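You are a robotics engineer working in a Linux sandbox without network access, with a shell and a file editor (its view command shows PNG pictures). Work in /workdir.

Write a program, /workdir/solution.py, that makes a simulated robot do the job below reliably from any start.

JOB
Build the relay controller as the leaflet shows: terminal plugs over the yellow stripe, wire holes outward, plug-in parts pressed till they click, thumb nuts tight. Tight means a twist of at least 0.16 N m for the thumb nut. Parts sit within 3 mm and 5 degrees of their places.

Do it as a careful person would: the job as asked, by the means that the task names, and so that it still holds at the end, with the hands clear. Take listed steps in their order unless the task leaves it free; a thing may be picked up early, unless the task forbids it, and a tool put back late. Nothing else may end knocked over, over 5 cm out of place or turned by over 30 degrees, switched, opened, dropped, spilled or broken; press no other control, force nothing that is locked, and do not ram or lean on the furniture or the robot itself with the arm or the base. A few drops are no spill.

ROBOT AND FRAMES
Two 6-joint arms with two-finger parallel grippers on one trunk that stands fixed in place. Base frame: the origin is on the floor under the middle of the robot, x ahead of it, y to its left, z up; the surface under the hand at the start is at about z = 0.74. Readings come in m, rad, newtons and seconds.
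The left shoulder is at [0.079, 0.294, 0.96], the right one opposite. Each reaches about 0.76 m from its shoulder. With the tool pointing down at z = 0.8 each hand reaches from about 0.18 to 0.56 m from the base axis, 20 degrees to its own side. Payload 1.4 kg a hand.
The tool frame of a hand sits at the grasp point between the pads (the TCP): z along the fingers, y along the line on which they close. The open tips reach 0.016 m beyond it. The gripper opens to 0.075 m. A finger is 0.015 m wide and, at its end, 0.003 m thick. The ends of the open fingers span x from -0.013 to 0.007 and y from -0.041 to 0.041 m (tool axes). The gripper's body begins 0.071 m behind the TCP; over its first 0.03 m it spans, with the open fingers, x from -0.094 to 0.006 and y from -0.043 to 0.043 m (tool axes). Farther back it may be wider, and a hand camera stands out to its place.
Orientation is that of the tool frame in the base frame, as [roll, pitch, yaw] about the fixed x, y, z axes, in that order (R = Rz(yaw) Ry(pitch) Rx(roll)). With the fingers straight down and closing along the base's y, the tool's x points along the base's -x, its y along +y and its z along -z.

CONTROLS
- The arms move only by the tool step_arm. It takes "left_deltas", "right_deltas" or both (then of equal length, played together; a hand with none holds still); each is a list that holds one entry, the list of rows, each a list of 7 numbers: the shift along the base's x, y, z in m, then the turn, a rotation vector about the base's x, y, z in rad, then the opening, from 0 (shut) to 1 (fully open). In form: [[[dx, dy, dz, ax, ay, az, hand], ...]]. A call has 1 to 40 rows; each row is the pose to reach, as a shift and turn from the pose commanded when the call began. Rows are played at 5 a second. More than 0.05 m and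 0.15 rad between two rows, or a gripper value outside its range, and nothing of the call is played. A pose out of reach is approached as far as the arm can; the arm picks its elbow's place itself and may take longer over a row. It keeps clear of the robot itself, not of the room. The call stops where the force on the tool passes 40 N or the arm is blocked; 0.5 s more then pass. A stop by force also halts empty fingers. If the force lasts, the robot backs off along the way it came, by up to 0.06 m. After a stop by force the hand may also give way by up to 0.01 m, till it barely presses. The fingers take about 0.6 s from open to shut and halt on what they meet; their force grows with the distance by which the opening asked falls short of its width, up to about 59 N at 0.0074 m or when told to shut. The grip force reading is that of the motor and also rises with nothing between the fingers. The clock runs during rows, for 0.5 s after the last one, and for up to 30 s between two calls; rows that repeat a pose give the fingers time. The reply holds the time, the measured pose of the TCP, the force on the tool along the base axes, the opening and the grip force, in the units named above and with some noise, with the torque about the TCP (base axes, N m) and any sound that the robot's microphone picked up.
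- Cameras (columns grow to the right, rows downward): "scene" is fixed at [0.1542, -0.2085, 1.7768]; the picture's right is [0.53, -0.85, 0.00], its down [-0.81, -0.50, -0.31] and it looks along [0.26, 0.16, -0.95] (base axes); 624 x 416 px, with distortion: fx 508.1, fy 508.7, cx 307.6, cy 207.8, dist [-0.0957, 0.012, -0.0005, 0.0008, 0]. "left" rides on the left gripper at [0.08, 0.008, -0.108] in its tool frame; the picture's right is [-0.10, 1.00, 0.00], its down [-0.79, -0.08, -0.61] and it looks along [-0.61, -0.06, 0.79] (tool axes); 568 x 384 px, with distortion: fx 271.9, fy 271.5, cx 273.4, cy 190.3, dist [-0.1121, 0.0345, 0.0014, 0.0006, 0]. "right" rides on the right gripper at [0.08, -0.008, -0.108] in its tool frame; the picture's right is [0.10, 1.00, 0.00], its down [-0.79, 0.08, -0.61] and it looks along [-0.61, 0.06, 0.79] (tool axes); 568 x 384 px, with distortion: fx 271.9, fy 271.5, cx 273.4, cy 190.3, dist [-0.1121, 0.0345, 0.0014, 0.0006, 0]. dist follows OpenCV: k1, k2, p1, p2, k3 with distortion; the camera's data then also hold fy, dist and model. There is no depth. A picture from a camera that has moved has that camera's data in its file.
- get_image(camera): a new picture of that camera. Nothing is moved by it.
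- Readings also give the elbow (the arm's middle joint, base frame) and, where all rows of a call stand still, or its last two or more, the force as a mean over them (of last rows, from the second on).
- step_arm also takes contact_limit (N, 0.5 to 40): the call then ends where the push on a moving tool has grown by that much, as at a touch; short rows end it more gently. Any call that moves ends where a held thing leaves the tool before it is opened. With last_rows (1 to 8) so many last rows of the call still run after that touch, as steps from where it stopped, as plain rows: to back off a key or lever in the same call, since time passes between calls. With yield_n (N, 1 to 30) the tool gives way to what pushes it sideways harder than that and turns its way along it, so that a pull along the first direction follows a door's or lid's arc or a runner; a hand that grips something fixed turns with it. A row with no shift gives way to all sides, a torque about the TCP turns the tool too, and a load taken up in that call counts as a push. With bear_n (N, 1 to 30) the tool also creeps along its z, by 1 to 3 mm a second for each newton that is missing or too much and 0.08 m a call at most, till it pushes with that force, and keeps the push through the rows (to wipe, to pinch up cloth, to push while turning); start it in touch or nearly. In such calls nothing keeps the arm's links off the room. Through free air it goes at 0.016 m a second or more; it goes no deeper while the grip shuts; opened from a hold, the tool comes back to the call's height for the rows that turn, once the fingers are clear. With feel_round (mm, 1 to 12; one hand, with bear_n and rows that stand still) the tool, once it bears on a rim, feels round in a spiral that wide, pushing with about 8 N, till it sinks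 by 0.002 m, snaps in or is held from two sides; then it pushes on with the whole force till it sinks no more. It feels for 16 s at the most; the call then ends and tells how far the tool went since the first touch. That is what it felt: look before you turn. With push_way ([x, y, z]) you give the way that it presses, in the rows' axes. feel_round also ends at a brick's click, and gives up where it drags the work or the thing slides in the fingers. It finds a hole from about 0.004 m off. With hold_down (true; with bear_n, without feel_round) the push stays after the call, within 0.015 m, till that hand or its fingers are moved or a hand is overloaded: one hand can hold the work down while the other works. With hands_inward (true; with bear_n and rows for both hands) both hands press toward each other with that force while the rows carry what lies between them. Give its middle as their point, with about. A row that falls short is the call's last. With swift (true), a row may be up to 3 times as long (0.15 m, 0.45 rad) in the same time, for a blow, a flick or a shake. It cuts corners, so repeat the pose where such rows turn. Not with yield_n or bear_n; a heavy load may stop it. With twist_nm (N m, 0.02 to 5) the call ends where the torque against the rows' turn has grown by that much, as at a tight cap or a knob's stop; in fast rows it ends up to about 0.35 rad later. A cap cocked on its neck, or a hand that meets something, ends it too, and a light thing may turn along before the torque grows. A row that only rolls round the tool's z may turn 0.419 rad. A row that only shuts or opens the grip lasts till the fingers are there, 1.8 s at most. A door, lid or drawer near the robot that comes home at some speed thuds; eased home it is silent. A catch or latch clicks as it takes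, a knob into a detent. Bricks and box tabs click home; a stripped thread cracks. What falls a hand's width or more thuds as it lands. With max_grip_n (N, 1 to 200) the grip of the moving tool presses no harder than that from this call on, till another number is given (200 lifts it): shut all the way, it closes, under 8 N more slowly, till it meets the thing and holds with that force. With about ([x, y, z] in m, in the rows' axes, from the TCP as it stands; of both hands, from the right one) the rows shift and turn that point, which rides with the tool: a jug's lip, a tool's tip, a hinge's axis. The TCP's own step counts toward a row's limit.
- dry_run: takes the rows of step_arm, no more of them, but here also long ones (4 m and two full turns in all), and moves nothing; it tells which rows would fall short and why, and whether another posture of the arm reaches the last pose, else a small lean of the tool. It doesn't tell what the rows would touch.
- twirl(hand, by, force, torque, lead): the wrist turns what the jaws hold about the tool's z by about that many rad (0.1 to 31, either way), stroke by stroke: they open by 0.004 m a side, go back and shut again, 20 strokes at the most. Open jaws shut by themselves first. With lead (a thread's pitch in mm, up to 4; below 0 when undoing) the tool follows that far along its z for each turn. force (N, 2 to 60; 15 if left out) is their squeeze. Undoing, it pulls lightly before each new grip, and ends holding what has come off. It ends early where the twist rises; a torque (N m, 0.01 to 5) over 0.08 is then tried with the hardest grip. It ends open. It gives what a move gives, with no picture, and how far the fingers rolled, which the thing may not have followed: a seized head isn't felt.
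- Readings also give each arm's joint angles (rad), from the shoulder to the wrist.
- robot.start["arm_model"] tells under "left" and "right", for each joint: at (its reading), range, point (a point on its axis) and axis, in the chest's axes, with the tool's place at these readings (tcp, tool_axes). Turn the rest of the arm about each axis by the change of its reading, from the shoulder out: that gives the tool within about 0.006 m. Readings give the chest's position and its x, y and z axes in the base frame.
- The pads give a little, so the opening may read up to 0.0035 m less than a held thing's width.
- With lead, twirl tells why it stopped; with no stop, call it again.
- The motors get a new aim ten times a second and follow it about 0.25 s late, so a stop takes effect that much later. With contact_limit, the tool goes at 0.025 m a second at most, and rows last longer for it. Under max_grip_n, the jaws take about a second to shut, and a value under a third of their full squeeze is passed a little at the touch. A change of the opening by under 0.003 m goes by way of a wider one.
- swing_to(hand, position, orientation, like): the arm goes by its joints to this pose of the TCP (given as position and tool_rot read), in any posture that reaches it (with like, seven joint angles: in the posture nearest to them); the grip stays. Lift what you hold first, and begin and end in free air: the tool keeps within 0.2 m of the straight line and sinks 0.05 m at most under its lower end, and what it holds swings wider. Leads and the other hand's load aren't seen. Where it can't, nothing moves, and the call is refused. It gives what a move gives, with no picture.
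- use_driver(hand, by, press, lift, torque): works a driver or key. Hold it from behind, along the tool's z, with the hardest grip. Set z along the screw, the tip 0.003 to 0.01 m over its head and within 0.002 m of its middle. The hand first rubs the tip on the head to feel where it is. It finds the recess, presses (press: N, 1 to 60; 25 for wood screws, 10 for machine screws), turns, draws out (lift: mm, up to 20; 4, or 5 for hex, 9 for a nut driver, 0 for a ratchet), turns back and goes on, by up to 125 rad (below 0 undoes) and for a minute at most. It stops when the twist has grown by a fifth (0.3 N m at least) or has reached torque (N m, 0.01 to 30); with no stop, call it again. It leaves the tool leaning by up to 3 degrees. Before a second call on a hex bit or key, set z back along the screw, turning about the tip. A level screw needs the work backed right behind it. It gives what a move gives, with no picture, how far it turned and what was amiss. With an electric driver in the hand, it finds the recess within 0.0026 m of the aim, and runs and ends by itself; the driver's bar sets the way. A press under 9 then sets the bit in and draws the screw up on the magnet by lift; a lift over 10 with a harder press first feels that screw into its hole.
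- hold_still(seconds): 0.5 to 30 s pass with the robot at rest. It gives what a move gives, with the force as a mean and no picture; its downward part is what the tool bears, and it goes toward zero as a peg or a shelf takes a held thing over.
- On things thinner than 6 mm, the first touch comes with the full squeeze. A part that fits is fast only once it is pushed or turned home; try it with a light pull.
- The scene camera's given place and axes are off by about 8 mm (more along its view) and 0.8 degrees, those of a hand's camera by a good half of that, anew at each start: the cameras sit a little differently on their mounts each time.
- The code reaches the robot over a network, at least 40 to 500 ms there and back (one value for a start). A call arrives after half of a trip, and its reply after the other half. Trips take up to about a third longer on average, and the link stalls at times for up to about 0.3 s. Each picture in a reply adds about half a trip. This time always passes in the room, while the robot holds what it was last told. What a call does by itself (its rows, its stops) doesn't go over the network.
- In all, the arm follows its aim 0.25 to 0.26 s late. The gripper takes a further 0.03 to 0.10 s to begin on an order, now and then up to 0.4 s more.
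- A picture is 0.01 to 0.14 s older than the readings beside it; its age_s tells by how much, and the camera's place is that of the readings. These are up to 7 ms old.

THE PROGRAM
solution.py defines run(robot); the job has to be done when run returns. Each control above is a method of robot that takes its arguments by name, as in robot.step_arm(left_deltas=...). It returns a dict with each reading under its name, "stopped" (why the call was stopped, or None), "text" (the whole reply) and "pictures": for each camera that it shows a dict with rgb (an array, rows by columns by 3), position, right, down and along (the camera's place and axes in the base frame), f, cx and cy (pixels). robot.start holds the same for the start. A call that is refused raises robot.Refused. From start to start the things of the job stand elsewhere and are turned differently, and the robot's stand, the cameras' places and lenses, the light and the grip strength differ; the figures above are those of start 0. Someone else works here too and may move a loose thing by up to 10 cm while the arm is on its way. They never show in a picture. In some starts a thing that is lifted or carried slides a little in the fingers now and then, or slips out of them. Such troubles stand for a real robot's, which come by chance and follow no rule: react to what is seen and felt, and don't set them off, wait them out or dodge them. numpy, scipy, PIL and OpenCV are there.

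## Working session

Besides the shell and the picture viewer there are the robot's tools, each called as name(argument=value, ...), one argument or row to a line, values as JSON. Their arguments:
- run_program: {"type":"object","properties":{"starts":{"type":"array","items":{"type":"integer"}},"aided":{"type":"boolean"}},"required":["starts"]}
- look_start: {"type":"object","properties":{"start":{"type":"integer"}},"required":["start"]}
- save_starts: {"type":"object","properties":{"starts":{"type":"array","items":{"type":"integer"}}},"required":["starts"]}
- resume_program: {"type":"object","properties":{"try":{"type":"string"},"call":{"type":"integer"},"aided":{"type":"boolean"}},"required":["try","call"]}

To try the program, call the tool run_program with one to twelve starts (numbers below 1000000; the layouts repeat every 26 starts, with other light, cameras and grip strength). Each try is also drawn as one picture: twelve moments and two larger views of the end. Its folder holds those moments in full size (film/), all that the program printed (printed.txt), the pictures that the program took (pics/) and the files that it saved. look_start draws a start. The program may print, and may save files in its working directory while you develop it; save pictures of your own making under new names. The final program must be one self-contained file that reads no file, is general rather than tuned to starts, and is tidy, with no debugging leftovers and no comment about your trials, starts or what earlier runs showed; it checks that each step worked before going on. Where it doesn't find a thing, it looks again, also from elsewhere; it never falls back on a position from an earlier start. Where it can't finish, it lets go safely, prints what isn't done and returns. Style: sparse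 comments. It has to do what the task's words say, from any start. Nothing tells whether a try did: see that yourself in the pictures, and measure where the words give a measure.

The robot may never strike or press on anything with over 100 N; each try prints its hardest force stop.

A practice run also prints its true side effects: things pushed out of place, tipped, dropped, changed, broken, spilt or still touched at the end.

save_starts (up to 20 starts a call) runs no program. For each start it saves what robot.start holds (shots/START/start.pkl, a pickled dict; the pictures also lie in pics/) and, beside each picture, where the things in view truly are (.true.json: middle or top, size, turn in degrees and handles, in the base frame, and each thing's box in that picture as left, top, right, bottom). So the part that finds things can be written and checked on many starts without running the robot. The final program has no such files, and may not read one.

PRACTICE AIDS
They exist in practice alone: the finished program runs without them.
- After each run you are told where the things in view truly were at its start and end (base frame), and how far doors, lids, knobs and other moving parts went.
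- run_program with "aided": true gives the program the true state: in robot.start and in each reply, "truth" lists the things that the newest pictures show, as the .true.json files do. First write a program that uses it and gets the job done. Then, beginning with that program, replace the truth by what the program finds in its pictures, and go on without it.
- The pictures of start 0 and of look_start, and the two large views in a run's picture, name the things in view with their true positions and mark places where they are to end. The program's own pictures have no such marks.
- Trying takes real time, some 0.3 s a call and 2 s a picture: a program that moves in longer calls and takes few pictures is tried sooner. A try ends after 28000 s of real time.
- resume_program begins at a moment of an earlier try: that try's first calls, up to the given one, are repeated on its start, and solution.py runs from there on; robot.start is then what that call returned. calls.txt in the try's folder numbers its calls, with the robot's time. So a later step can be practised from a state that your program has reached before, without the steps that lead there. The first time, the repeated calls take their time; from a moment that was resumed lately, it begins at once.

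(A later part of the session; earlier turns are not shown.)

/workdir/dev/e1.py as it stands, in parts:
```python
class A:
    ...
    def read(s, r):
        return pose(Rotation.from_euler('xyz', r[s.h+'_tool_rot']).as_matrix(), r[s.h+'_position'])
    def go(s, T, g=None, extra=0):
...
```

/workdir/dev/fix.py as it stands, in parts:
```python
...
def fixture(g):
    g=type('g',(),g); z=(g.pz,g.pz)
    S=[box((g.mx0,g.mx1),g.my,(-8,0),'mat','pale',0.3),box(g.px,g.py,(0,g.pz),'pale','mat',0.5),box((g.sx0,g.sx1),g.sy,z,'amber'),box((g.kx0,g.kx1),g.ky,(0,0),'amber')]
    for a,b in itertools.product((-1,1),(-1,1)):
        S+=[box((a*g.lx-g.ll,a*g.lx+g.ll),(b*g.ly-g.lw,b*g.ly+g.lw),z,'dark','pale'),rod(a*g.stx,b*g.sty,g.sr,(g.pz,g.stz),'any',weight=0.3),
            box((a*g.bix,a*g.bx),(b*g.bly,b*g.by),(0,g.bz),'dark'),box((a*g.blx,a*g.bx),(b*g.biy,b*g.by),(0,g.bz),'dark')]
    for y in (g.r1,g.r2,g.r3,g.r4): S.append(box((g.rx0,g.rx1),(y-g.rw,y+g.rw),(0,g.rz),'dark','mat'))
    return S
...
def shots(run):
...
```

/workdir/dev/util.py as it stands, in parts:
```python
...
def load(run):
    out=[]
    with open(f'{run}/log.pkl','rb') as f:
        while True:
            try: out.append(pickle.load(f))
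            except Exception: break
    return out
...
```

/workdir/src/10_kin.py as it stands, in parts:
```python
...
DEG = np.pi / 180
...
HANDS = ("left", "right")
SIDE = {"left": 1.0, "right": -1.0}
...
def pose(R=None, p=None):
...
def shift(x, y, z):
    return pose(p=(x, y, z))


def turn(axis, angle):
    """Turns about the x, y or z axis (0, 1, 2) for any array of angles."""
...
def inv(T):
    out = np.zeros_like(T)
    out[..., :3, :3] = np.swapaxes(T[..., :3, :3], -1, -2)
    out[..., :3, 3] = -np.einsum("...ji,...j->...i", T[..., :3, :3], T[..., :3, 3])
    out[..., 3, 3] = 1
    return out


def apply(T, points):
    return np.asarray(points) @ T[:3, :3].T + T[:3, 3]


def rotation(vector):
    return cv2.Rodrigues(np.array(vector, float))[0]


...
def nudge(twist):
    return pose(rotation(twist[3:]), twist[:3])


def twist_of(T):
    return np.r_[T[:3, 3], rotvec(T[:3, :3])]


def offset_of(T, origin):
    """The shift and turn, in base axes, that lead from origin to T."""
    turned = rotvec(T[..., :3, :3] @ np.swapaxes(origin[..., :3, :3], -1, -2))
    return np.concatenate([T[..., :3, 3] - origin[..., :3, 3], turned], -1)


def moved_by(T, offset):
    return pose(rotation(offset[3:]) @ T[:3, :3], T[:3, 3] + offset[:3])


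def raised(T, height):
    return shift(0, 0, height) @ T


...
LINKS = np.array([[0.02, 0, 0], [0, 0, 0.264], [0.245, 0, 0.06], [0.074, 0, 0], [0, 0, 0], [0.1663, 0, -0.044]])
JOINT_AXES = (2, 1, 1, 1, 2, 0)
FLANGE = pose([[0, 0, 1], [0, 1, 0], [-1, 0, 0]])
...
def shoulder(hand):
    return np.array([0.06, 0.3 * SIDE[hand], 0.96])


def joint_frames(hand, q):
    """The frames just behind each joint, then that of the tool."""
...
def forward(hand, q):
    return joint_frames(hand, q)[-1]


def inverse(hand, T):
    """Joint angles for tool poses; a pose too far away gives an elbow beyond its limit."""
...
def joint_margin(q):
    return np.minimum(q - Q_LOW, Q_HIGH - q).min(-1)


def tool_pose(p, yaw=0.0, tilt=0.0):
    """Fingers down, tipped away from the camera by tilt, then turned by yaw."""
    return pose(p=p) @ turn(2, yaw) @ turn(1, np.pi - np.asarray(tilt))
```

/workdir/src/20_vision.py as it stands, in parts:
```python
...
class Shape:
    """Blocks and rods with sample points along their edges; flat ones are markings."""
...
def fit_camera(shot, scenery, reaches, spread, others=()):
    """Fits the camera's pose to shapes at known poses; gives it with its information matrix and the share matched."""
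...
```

```bash
cd /workdir; cat >> dev/fix.py <<'EOF'
G=dict(mx0=-94.3,mx1=203.5,my=387.5,px=73.3,py=104.3,pz=5.6,sx0=-73.5,sx1=-64.1,sy=60,ly=97,lx=25,lw=1.9,ll=6.9,stx=52.5,sty=80,stz=67.7,sr=2.2,
 bx=82.5,by=113.5,bix=73.6,biy=105,blx=50.2,bly=75.2,bz=5,rx0=-69.6,rx1=39.7,rw=3.85,rz=7.8,r1=195.1,r2=295.1,r3=-195.1,r4=-295.1,kx0=188,kx1=199,ky=55)
EOF
cat > t3.py <<'EOF'
exec(open('dev/fix.py').read())
res=pickle.load(open('v/res.pkl','rb')); TF=shift(.342,0,.748); F=Shape(fixture(G),5); out={}
for st in (0,26,52,78):
  S=shots(f'runs/004_start{st}')
  for i,s in enumerate(S):
    s.T=res[st,s.file][0]
    T,info,share=fit_camera(s,[(F,TF)],(3,2,1.5),(0.02,0.1))
    out.setdefault((st,s.hand),[]).append(dict(T=T,info=info,given=s.given,tool=s.tool,jq=s.jq,cmd=s.cmd,share=share))
pickle.dump(out,open('v/cal.pkl','wb'))
EOF
python3 t3.py
cat > t4.py <<'EOF'
exec(open('dev/fix.py').read())
D=pickle.load(open('v/cal.pkl','rb'))
def grav(h,q):
    Fr=joint_frames(h,q); P=[f[...,:3,3] for f in Fr]
    # masses: upper arm, forearm, wrist, wrist2, hand
    com=[(1,(P[1]+P[2])/2,1.47),(2,(P[2]+P[3])/2,0.98),(3,(P[3]+P[4])/2+0.03*Fr[3][...,:3,2],0.47),(4,P[4]+0.035*Fr[4][...,:3,0],0.4),(5,P[5]+0.08*Fr[5][...,:3,0],0.7)]
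    t=np.zeros(q.shape)
    for j in range(6):
        for k,c,m in com:
            if k>=j: t[...,j]+=(np.cross(c-P[j],[0,0,-9.81*m])*Fr[j][...,:3,JOINT_AXES[j]]).sum(-1)
    return t
for (st,h),L in D.items():
    T=np.array([d['T'] for d in L]); gv=np.array([d['given'] for d in L]); tl=np.array([d['tool'] for d in L])
    M=inv(tl)@gv; M0=M[0]@nudge(np.mean([twist_of(inv(M[0])@m) for m in M],0))
    C=np.array([np.linalg.inv(d['info']/0.5**2) for d in L]); W=np.array([np.linalg.cholesky(np.linalg.inv(c+np.diag([1e-4**2]*3+[3e-4**2]*3))).T for c in C])
    qs=dict(tool=inverse(h,tl),jq=np.array([d['jq'] for d in L]),cam=inverse(h,gv@inv(M0))); qs['all']=(qs['tool']+qs['jq']+qs['cam'])/3
    qc=inverse(h,np.array([d['cmd'] for d in L]))
    print(st,h,'mount',twist_of(M0),'vis sd',1e3*np.median(np.sqrt(C.diagonal(0,1,2)),0))
    for name in ('tool','cam','all'):
      q=qs[name]; tau=grav(h,q)
      for useg in ((0,1) if name=='all' else (1,)):
        def model(x): return pose(p=x[18:21])@forward(h,q+x[:6]+useg*x[12:18]*tau)@M0@nudge(x[6:12])
        sg=np.r_[[.04]*6,[.005]*3,[.01]*3,[.02]*6,[.003,.003,.001]]
        r=least_squares(lambda x:np.r_[np.einsum('nij,nj->ni',W,offset_of(model(x),T)).ravel(),x/sg],np.zeros(21))
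        e=offset_of(model(r.x),T); print('   ',name,useg,'chi %.2f'%np.sqrt(2*r.cost/len(q)/6),'rms',np.round(1e3*e.std(0),2))
    print('      dq',np.round(1e3*r.x[:6],1),'mnt',np.round(1e3*r.x[6:12],1),'c',np.round(1e3*r.x[12:18],1),np.round(1e3*r.x[18:],1))
EOF
python3 t4.py
```

```text
0 left mount [ 0.0795  0.0083 -0.1083 -0.4956 -0.5478  1.6009] vis sd [0.2067 0.1671 0.1503 0.3793 0.7461 0.4036]
    tool 1 chi 3.73 rms [0.54 0.55 0.42 1.53 1.58 2.26]
    cam 1 chi 3.85 rms [0.54 0.46 0.51 1.58 1.8  2.37]
    all 0 chi 3.92 rms [0.65 0.55 0.51 1.41 2.31 2.27]
    all 1 chi 3.67 rms [0.51 0.49 0.46 1.51 1.65 2.25]
      dq [  3.4 -10.7  11.4 -20.5  16.4  -9.3] mnt [-0.8 -0.  -3.2  1.   2.9  2. ] c [ 0.   0.8 -1.1 11.3 17.1 -0. ] [-11.1   1.9  -0.7]
0 right mount [ 0.0799 -0.0075 -0.1078 -0.5326 -0.4834  1.415 ] vis sd [0.2113 0.2397 0.2136 0.7227 0.9057 0.5446]
    tool 1 chi 4.56 rms [0.81 0.78 0.68 3.1  2.52 2.98]
    cam 1 chi 4.33 rms [0.84 0.75 0.62 2.73 2.32 2.78]
    all 0 chi 4.61 rms [0.93 0.86 0.65 2.6  2.99 2.98]
    all 1 chi 4.42 rms [0.82 0.77 0.64 2.84 2.4  2.92]
      dq [ -5.7   1.   16.7  -8.1 -24.8  43.8] mnt [1.3 3.6 9.7 4.6 2.2 4.1] c [-0.   0.3 -0.4  9.6  5.4 -0. ] [-3.9  8.2  1.2]
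26 left mount [ 0.0805  0.0075 -0.1086 -0.4965 -0.5473  1.6011] vis sd [0.2091 0.1609 0.1442 0.3546 0.7383 0.4004]
    tool 1 chi 3.37 rms [0.62 0.47 0.42 1.47 2.02 1.95]
    cam 1 chi 3.61 rms [0.68 0.49 0.51 1.28 1.83 2.06]
    all 0 chi 3.67 rms [0.77 0.59 0.49 1.41 2.43 1.96]
    all 1 chi 3.31 rms [0.63 0.48 0.42 1.32 1.87 1.9 ]
      dq [  3.7 -11.7  10.1 -20.1  16.6   2.9] mnt [ 5.3  0.9 -5.4  5.2  3.4 -0.6] c [ 0.   0.9 -1.1 13.  15.   0. ] [-10.9   1.9  -0.9]
26 right mount [ 0.0799 -0.0083 -0.1078 -0.5334 -0.4833  1.4152] vis sd [0.2098 0.2348 0.2336 0.7035 0.8688 0.5073]
    tool 1 chi 4.85 rms [0.76 1.48 1.   6.02 2.41 3.35]
    cam 1 chi 5.07 rms [0.75 1.5  1.01 6.03 2.46 3.55]
    all 0 chi 4.97 rms [0.87 1.53 0.91 5.77 3.03 3.51]
    all 1 chi 4.87 rms [0.76 1.49 0.99 5.97 2.41 3.45]
      dq [ -6.3   0.3  22.   -7.2 -25.4  37.9] mnt [ 1.3  2.   3.3 -7.2 -0.8  1.5] c [ 0.   0.3 -1.1  7.7  5.4 -0. ] [-4.1  9.3  0.2]
52 left mount [ 0.0805  0.0086 -0.1076 -0.4952 -0.5473  1.6022] vis sd [0.2551 0.187  0.1692 0.4171 0.9191 0.4436]
    tool 1 chi 3.92 rms [0.64 0.64 0.6  2.06 3.14 2.33]
    cam 1 chi 3.58 rms [0.62 0.5  0.6  1.77 3.24 2.18]
    all 0 chi 3.88 rms [0.67 0.57 0.59 1.93 3.22 2.18]
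    all 1 chi 3.69 rms [0.62 0.58 0.57 1.97 3.14 2.18]
      dq [  0.4  -4.1   8.2 -22.9  15.2 -13.1] mnt [ 2.2  6.7 -1.8 -3.9  9.9  5.2] c [-0.   0.4 -0.7 10.5 10.9 -0. ] [-10.5   3.2  -0.1]
52 right mount [ 0.08   -0.0075 -0.1079 -0.5333 -0.4836  1.4172] vis sd [0.2186 0.2414 0.2373 0.7221 0.8889 0.5368]
    tool 1 chi 4.97 rms [1.11 0.95 0.93 3.12 3.6  3.57]
    cam 1 chi 4.93 rms [0.99 0.99 0.94 2.91 3.42 3.67]
    all 0 chi 4.95 rms [1.1  1.02 0.89 2.89 3.56 3.51]
    all 1 chi 4.78 rms [1.03 0.93 0.92 3.14 3.51 3.45]
      dq [ -6.4   4.9   9.8  -8.6 -25.8  41.9] mnt [-4.4  1.6 -4.7 -7.5  0.2  6.2] c [-0.   0.2  0.8  8.2  3.5  0. ] [-4.3  8.3  1.6]
78 left mount [ 0.0804  0.008  -0.1085 -0.4959 -0.5489  1.6014] vis sd [0.1951 0.1842 0.1524 0.4392 0.7068 0.42  ]
    tool 1 chi 3.82 rms [0.48 0.57 0.42 1.51 1.91 2.24]
    cam 1 chi 3.48 rms [0.49 0.45 0.46 1.34 1.39 2.21]
    all 0 chi 3.76 rms [0.56 0.56 0.47 1.27 2.2  2.12]
    all 1 chi 3.47 rms [0.46 0.5  0.4  1.35 1.56 2.11]
      dq [  3.6 -12.8  10.6 -23.6  15.8  -6.9] mnt [-0.1  1.8  5.5 -2.7 -1.7 -1.7] c [-0.   1.  -0.2 11.3 16.6 -0. ] [-10.5   1.6   0.7]
78 right mount [ 0.0801 -0.0081 -0.1078 -0.5321 -0.4841  1.415 ] vis sd [0.2066 0.2309 0.2059 0.6976 0.8734 0.5262]
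    tool 1 chi 4.62 rms [0.74 0.73 0.7  2.85 1.94 2.95]
    cam 1 chi 4.36 rms [0.71 0.82 0.71 2.48 1.98 2.84]
    all 0 chi 4.69 rms [0.83 0.85 0.71 2.47 2.71 2.97]
    all 1 chi 4.48 rms [0.71 0.76 0.71 2.68 1.91 2.92]
      dq [ -5.5  -1.7  15.7  -6.7 -25.4  40.8] mnt [ 3.   2.3  8.8 -0.7 -3.5 -1.5] c [-0.   0.4 -0.   9.5  4.6 -0. ] [-4.   8.7  0.7]
```

```bash
cd /workdir; sed -n '/^def grav/,/return t$/p' t4.py >> dev/fix.py; cat > t5.py <<'EOF'
exec(open('dev/fix.py').read())
D=pickle.load(open('v/cal.pkl','rb'))
def small(x):
    return pose(rotation(x[3:]),x[:3])
for (st,h),L in D.items():
    if st not in (0,78): continue
    T=np.array([d['T'] for d in L]); gv=np.array([d['given'] for d in L]); tl=np.array([d['tool'] for d in L])
    M=inv(tl)@gv; M0=M[0]@nudge(np.mean([twist_of(inv(M[0])@m) for m in M],0))
    C=np.array([np.linalg.inv(d['info']/0.5**2) for d in L]); W=np.array([np.linalg.cholesky(np.linalg.inv(c+np.diag([1e-4**2]*3+[3e-4**2]*3))).T for c in C])
    qs=dict(tool=inverse(h,tl),jq=np.array([d['jq'] for d in L]),cam=inverse(h,gv@inv(M0))); q=(qs['tool']+qs['jq']+qs['cam'])/3
    qc=inverse(h,np.array([d['cmd'] for d in L])); tau=grav(h,q)
    # play operator on the read angles
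    b=np.zeros(6); B=[]
    for i in range(len(q)):
        if i: b=np.clip(b-(q[i]-q[i-1])/0.005,-1,1)
        else: b=-np.sign(qc[0]-q[0])
        B.append(b)
    B=np.array(B)
    blocks=dict(dq=[.04]*6,mnt=[.005]*3+[.01]*3,c=[.02]*6,base=[.01]*3+[.02]*3,back=[.01]*6,gs=[.01]*6,gain=[.02]*6,link=([.002]*3+[.01]*3)*6)
    for use in (['dq','mnt','c','base'],['dq','mnt','c','base','back'],['dq','mnt','c','base','gs'],['dq','mnt','c','base','gain'],['dq','mnt','c','base','link'],['dq','mnt','c','base','back','gs'],['dq','mnt','c','base','back','gs','gain'],list(blocks)):
        sg=np.concatenate([blocks[k] for k in use])
        def split(x):
            o={k:np.zeros(len(v)) for k,v in blocks.items()}; i=0
            for k in use: o[k]=x[i:i+len(blocks[k])]; i+=len(blocks[k])
            return o
        def model(x):
            p=split(x); qq=q+p['dq']+p['c']*tau+p['back']*B+p['gs']*np.tanh(tau/0.05)+p['gain']*q
            A=pose(p=shoulder(h))@small(p['base'])
            for j in range(6): A=A@turn(JOINT_AXES[j],qq[:,j])@pose(p=LINKS[j])@small(p['link'][6*j:6*j+6])
            return A@FLANGE@M0@small(p['mnt'])
        r=least_squares(lambda x:np.r_[np.einsum('nij,nj->ni',W,offset_of(model(x),T)).ravel(),x/sg],np.zeros(len(sg)),loss='soft_l1',f_scale=3,x_scale=sg)
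        e=offset_of(model(r.x),T); p=split(r.x); print(st,h,use[4:],'chi %.2f'%np.sqrt(2*r.cost/len(q)/6),'rms',np.round(1e3*e.std(0),2))
        if len(use)==7: print('    ',*[f'{k} {np.round(1e3*p[k],1)}' for k in use])
EOF
python3 t5.py
```

```text
0 left [] chi 2.43 rms [0.52 0.39 0.39 1.32 1.72 1.94]
0 left ['back'] chi 1.97 rms [0.37 0.42 0.35 1.24 1.42 1.46]
0 left ['gs'] chi 2.32 rms [0.52 0.4  0.39 0.92 1.64 1.95]
0 left ['gain'] chi 2.39 rms [0.5  0.4  0.4  1.3  1.72 1.88]
0 left ['link'] chi 2.27 rms [0.53 0.42 0.35 1.19 1.5  1.88]
0 left ['back', 'gs'] chi 1.82 rms [0.38 0.43 0.36 0.92 1.32 1.45]
0 left ['back', 'gs', 'gain'] chi 1.80 rms [0.41 0.4  0.36 0.88 1.36 1.36]
     dq [  2.9   6.3 -18.1 -20.7   4.2 -13.5] mnt [-0.7 -0.6 -2.6  0.5  3.9  2.3] c [-0.   0.9  3.7  3.9  5.9  0. ] base [-10.6   4.6   0.7  -0.6 -18.5   0.7] back [2.1 0.6 0.1 0.1 0.7 0.4] gs [ 0.   0.4 -1.1  2.9  0.8 -0. ] gain [ 4.6  2.7  1.1 -1.7 -9.3 -0.4]
0 left ['back', 'gs', 'gain', 'link'] chi 1.72 rms [0.44 0.4  0.31 0.83 1.38 1.28]
0 right [] chi 2.82 rms [0.76 0.63 0.46 2.39 2.47 2.15]
0 right ['back'] chi 2.11 rms [0.59 0.6  0.37 2.07 2.   1.36]
0 right ['gs'] chi 2.76 rms [0.77 0.65 0.44 2.22 2.46 2.11]
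0 right ['gain'] chi 2.78 rms [0.77 0.63 0.39 2.25 2.52 2.13]
0 right ['link'] chi 2.63 rms [0.72 0.65 0.38 2.12 2.49 1.91]
0 right ['back', 'gs'] chi 2.04 rms [0.56 0.61 0.35 1.96 1.97 1.35]
0 right ['back', 'gs', 'gain'] chi 2.01 rms [0.54 0.63 0.31 1.97 1.97 1.35]
     dq [  3.1  -8.4  37.2   3.5 -18.4  53.3] mnt [0.4 4.4 9.3 5.3 2.3 5.3] c [-0.   0.6 -5.9 16.5 14.  -0. ] base [-1.4  6.4 -4.3 -6.5 -7.9  0.8] back [ 2.1  0.8 -0.2  0.3  1.4  1.2] gs [-0.  -0.5  2.2  1.1  1.2 -0. ] gain [-1.  -2.7 -7.4 -1.5 13.3  0.1]
0 right ['back', 'gs', 'gain', 'link'] chi 1.96 rms [0.55 0.58 0.3  1.8  1.98 1.27]
78 left [] chi 2.44 rms [0.48 0.42 0.28 1.15 1.71 1.95]
78 left ['back'] chi 1.74 rms [0.3  0.39 0.26 1.18 1.38 1.09]
78 left ['gs'] chi 2.38 rms [0.5  0.43 0.28 0.92 1.55 1.96]
78 left ['gain'] chi 2.38 rms [0.45 0.43 0.29 1.11 1.68 1.86]
78 left ['link'] chi 2.27 rms [0.5  0.47 0.31 1.04 1.57 1.83]
78 left ['back', 'gs'] chi 1.65 rms [0.3  0.41 0.25 0.98 1.2  1.1 ]
78 left ['back', 'gs', 'gain'] chi 1.63 rms [0.32 0.4  0.25 0.96 1.24 1.04]
     dq [  2.5  -5.5  -8.  -23.    5.2 -11. ] mnt [-0.2  1.8  5.1 -2.9 -0.9 -1.3] c [ 0.   2.6  2.   5.1  1.  -0. ] base [-10.2   4.5   1.2   0.8 -14.5   0.6] back [ 2.4  0.6 -0.1 -0.1  0.7  0.6] gs [ 0.  -0.3 -0.5  2.1 -0.1  0. ] gain [  3.9 -10.6   0.9  -1.7 -13.4  -0.2]
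78 left ['back', 'gs', 'gain', 'link'] chi 1.58 rms [0.33 0.4  0.24 0.94 1.21 0.98]
78 right [] chi 2.84 rms [0.71 0.57 0.38 2.13 1.79 2.13]
78 right ['back'] chi 2.01 rms [0.48 0.49 0.31 1.83 1.55 1.29]
78 right ['gs'] chi 2.74 rms [0.71 0.58 0.35 2.   1.72 2.12]
78 right ['gain'] chi 2.84 rms [0.72 0.57 0.35 2.06 1.84 2.12]
78 right ['link'] chi 2.64 rms [0.62 0.62 0.36 1.97 1.88 1.83]
78 right ['back', 'gs'] chi 1.91 rms [0.46 0.49 0.29 1.72 1.41 1.3 ]
78 right ['back', 'gs', 'gain'] chi 1.89 rms [0.44 0.51 0.29 1.75 1.33 1.25]
     dq [  3.1  -0.   20.2  -1.  -19.1  49.6] mnt [ 2.1  2.4  9.  -0.2 -3.4 -0.4] c [ 0.  -0.3 -2.5 12.4 10.4  0. ] base [-2.3  6.1 -2.  -6.2 -7.9  0.8] back [ 2.2  0.8 -0.3  0.1  1.4  1. ] gs [-0.  -0.   1.2  1.6  2.3  0. ] gain [-1.2  5.6 -3.   0.5 14.1  0.2]
78 right ['back', 'gs', 'gain', 'link'] chi 1.84 rms [0.45 0.45 0.29 1.64 1.42 1.22]
```

```bash
cd /workdir; sed -n '1,/^def run/p' dev/e1.py | head -n -1 > dev/e0.py; cat > dev/e2.py <<'EOF'
import os
def play(a, qs, **kw):
    Ts = forward(a.h, np.array(qs)); rows = [[*map(float, w), a.g] for w in offset_of(Ts, a.cmd)]
    r = a.r.step_arm(**{a.h+'_deltas': [rows]}, **kw); a.cmd = Ts[-1]; a.r.note('cmd', (a.h, a.cmd)); return r

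def run(robot):
    st = int(os.getcwd().split('start')[-1])
    rng = np.random.default_rng(1)
    arms = {h: A(robot, h) for h in HANDS}
    park = {h: tool_pose([0.27, 0.45*SIDE[h], 0.98], 0.3*SIDE[h]) for h in HANDS}
    for h in HANDS: arms[h].go(park[h])
    if st in (26, 52, 78, 104):
        h = 'left' if st != 104 else 'right'; a = arms[h]
        T = tool_pose([0.36, 0.06*SIDE[h], 0.87], -0.5*SIDE[h]); q = inverse(h, T)
        a.go(raised(T, 0.06)); a.go(T)
        if st == 26:
            for i in range(4): robot.note('tag', 'still'); play(a, [q]*5)
            for j in range(6):
                for d in list(range(2, 32, 2))+list(range(28, -12, -2)):
                    robot.note('tag', f'ramp{j}'); play(a, [q+np.eye(6)[j]*d*1e-3])
        else:
            f = np.array([6, 14, 12, 8, 7, 7])*1e-3
            pats = dict(none=[0], slow=None, d1=[2, -1.6, 1.3, -1.1, 0.9, -0.7, 0.5, -0.3, 0], d2=[1.6, 1.6, -1.3, -1.3, 1.1, 1.1, -0.9, -0.9, 0.7, 0.7, -0.5, -0.5, 0],
                        d3=list(np.linspace(2.2, 0.4, 19)*(-1)**np.arange(19))+[0], side=[-2.5, -2.5, -2, -1, 0, 0.5, 1], side2=[-3, -3, -3, 1])
            for name, p in pats.items():
                for i in range(14):
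                    T2 = moved_by(T, np.r_[rng.uniform(-0.008, 0.008, 3), rng.uniform(-0.02, 0.02, 3)]); q2 = inverse(h, T2)
                    robot.note('tag', name); robot.note('goal', q2)
                    if p is None: play(a, [inverse(h, raised(T2, z)) for z in np.r_[0.03, 0.03, np.linspace(0.03, 0, 9)]])
                    else: play(a, [q2+f*k for k in p])
                    robot.get_image(camera=h)
        return
    seen = {}
    def note(r):
        for t in r['truth']: seen[t['name'], round(t['centre'][0], 2), round(t['centre'][1], 2)] = t
    note(robot.start); note(robot.get_image(camera='scene'))
    for h in HANDS:
        a = arms[h]; S = SIDE[h]
        for p, y, t in (([0.40, 0.3, 0.95], 0, -10), ([0.40, 0.1, 0.93], -90, -10), ([0.38, 0.05, 0.93], 0, -15), ([0.33, 0.1, 0.9], -40, 10), ([0.42, 0.2, 0.93], 60, -10), ([0.5, 0.3, 0.88], 0, 0)):
            a.go(tool_pose(np.multiply(p, [1, S, 1]), y*S*DEG, t*DEG)); note(robot.get_image(camera=h))
        done = set()
        for t in list(seen.values()):
            c = np.array(t['centre']); key = (t['name'], t['tilt'] > 45)
            if c[1]*S < 0 or (key in done): continue
            big = t['size'][0] > 0.1; az = np.arctan2(*(c-shoulder(h))[1::-1]); views = []
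            for y, ti in ((-100, 0), (-70, 22), (-35, -20), (0, 25), (0, 0), (35, -20), (70, 22), (100, 0)):
                T = tool_pose([c[0], c[1], 0.85 if big else 0.822], az+y*DEG, ti*DEG)
                T[:3, 3] += rotation([0, 0, az+y*DEG])@[(0.01 if big else -0.02)-ti*0.0012, 0, 0]
                if joint_margin(inverse(h, T)) > 0.05 and not (abs(T[1, 3]+0.03) < 0.17 and T[0, 3] < 0.49): views.append(T)
            if len(views) < 5: continue
            done.add(key); print(key, c, len(views))
            for T in views:
                if T is views[0] and joint_margin(inverse(h, raised(T, 0.06))) > 0.02: a.go(raised(T, 0.06))
                a.go(T); robot.note('thing', t); robot.get_image(camera=h)
            if joint_margin(inverse(h, raised(T, 0.06))) > 0.02: a.go(raised(T, 0.06))
        a.go(park[h])
    if st in (0, 130):
        for h, o in (HANDS, HANDS[::-1]):
            S = SIDE[h]
            for q6 in (1, -1):
                T = forward(h, np.array([-0.7*S, 0.45, 0.75, -0.9, 0, q6*np.pi/2])); print(T[:3, 3])
                arms[h].go(raised(T, 0.08)); arms[h].go(T, 0.0); robot.get_image(camera=h); robot.note('other', h)
                for y in (-10, 40, 90):
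                    V = tool_pose([0, 0, 0], y*S*DEG, -5*DEG)
                    V[:3, 3] = apply(T, [-0.01, 0, -0.02])-V[:3, :3]@(np.array([0.08, 0, -0.108])+0.21*np.array([-0.25, 0, 0.968]))
                    print(joint_margin(inverse(o, V)), V[:3, 3])
                    if joint_margin(inverse(o, V)) > 0.02: arms[o].go(V); robot.get_image(camera=o)
                robot.get_image(camera='scene')
                arms[o].go(park[o]); arms[h].go(raised(T, 0.08))
            arms[h].go(park[h], 1.0)
EOF
cat src/10_kin.py dev/e0.py dev/e2.py dev/log.py > solution.py; python3 -c "
from solution import *
for q6 in (1,-1): print(forward('left', np.array([-0.7, 0.45, 0.75, -0.9, 0, q6*np.pi/2])))
for p, y, t in (([0.40, 0.3, 0.95], 0, -10), ([0.40, 0.1, 0.93], -90, -10), ([0.38, 0.05, 0.93], 0, -15), ([0.33, 0.1, 0.9], -40, 10), ([0.42, 0.2, 0.93], 60, -10), ([0.5, 0.3, 0.88], 0, 0)): print(joint_margin(inverse('left',tool_pose(p,y*DEG,t*DEG))))
"
```

```text
[[ 6.44217687e-01  2.26026321e-01  7.30681650e-01  4.77725401e-01]
 [ 7.64842187e-01 -1.90379344e-01 -6.15444664e-01  5.68295625e-03]
 [-5.84974887e-17  9.55336489e-01 -2.95520207e-01  9.20096419e-01]
 [ 0.00000000e+00  0.00000000e+00  0.00000000e+00  1.00000000e+00]]
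[[-6.44217687e-01 -2.26026321e-01  7.30681650e-01  4.21034244e-01]
 [-7.64842187e-01  1.90379344e-01 -6.15444664e-01 -6.16231562e-02]
 [-5.84974887e-17 -9.55336489e-01 -2.95520207e-01  9.20096419e-01]
 [ 0.00000000e+00  0.00000000e+00  0.00000000e+00  1.00000000e+00]]
0.014950371883116542
0.09896042383123826
-0.24687971598592062
0.6550652332013438
0.243636867878966
0.19379551879528267
```

```bash
cd /workdir; sed -i 's/\[-0.7\*S, 0.45, 0.75, -0.9, 0/[-0.75*S, 0.45, 0.85, -0.9, 0/; s/(\[0.40, 0.3, 0.95\], 0, -10)/([0.38, 0.3, 0.93], 0, -10)/; s/(\[0.38, 0.05, 0.93\], 0, -15)/([0.33, 0.1, 0.92], 0, -12)/' dev/e2.py; cat src/10_kin.py dev/e0.py dev/e2.py dev/log.py > solution.py; python3 -c "
from solution import *
for q6 in (1,-1):
    T=forward('left', np.array([-0.75, 0.45, 0.85, -0.9, 0, q6*np.pi/2]));print(T[:3,3])
    for y in (-10, 40, 90):
        V = tool_pose([0, 0, 0], y*DEG, -5*DEG)
        V[:3, 3] = apply(T, [-0.01, 0, -0.02])-V[:3, :3]@(np.array([0.08, 0, -0.108])+0.21*np.array([-0.25, 0, 0.968]))
        print(joint_margin(inverse('right', V)), V[:3, 3])
for p, y, t in (([0.38, 0.3, 0.93], 0, -10),([0.33, 0.1, 0.92], 0, -12)): print(joint_margin(inverse('left',tool_pose(p,y*DEG,t*DEG))))
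"; sed -i 's/y\*S\*DEG, -5\*DEG/y*S*DEG, 5*DEG/' dev/e2.py; cat src/10_kin.py dev/e0.py dev/e2.py dev/log.py > solution.py
```

```text
[0.44084611 0.00533996 0.88411898]
-0.3195016385370073 [0.45570832 0.00438053 0.984428  ]
-0.32003298038183026 [0.44789856 0.03352692 0.984428  ]
-0.31950332739647 [0.42055112 0.04627924 0.984428  ]
[ 0.3808619  -0.05904866  0.88411898]
-0.37663824903896437 [ 0.40935688 -0.04537431  0.984428  ]
-0.3716872572748411 [ 0.40154713 -0.01622792  0.984428  ]
-0.3767736226170515 [ 0.37419968 -0.0034756   0.984428  ]
0.141945568889148
0.15973747152743778
```

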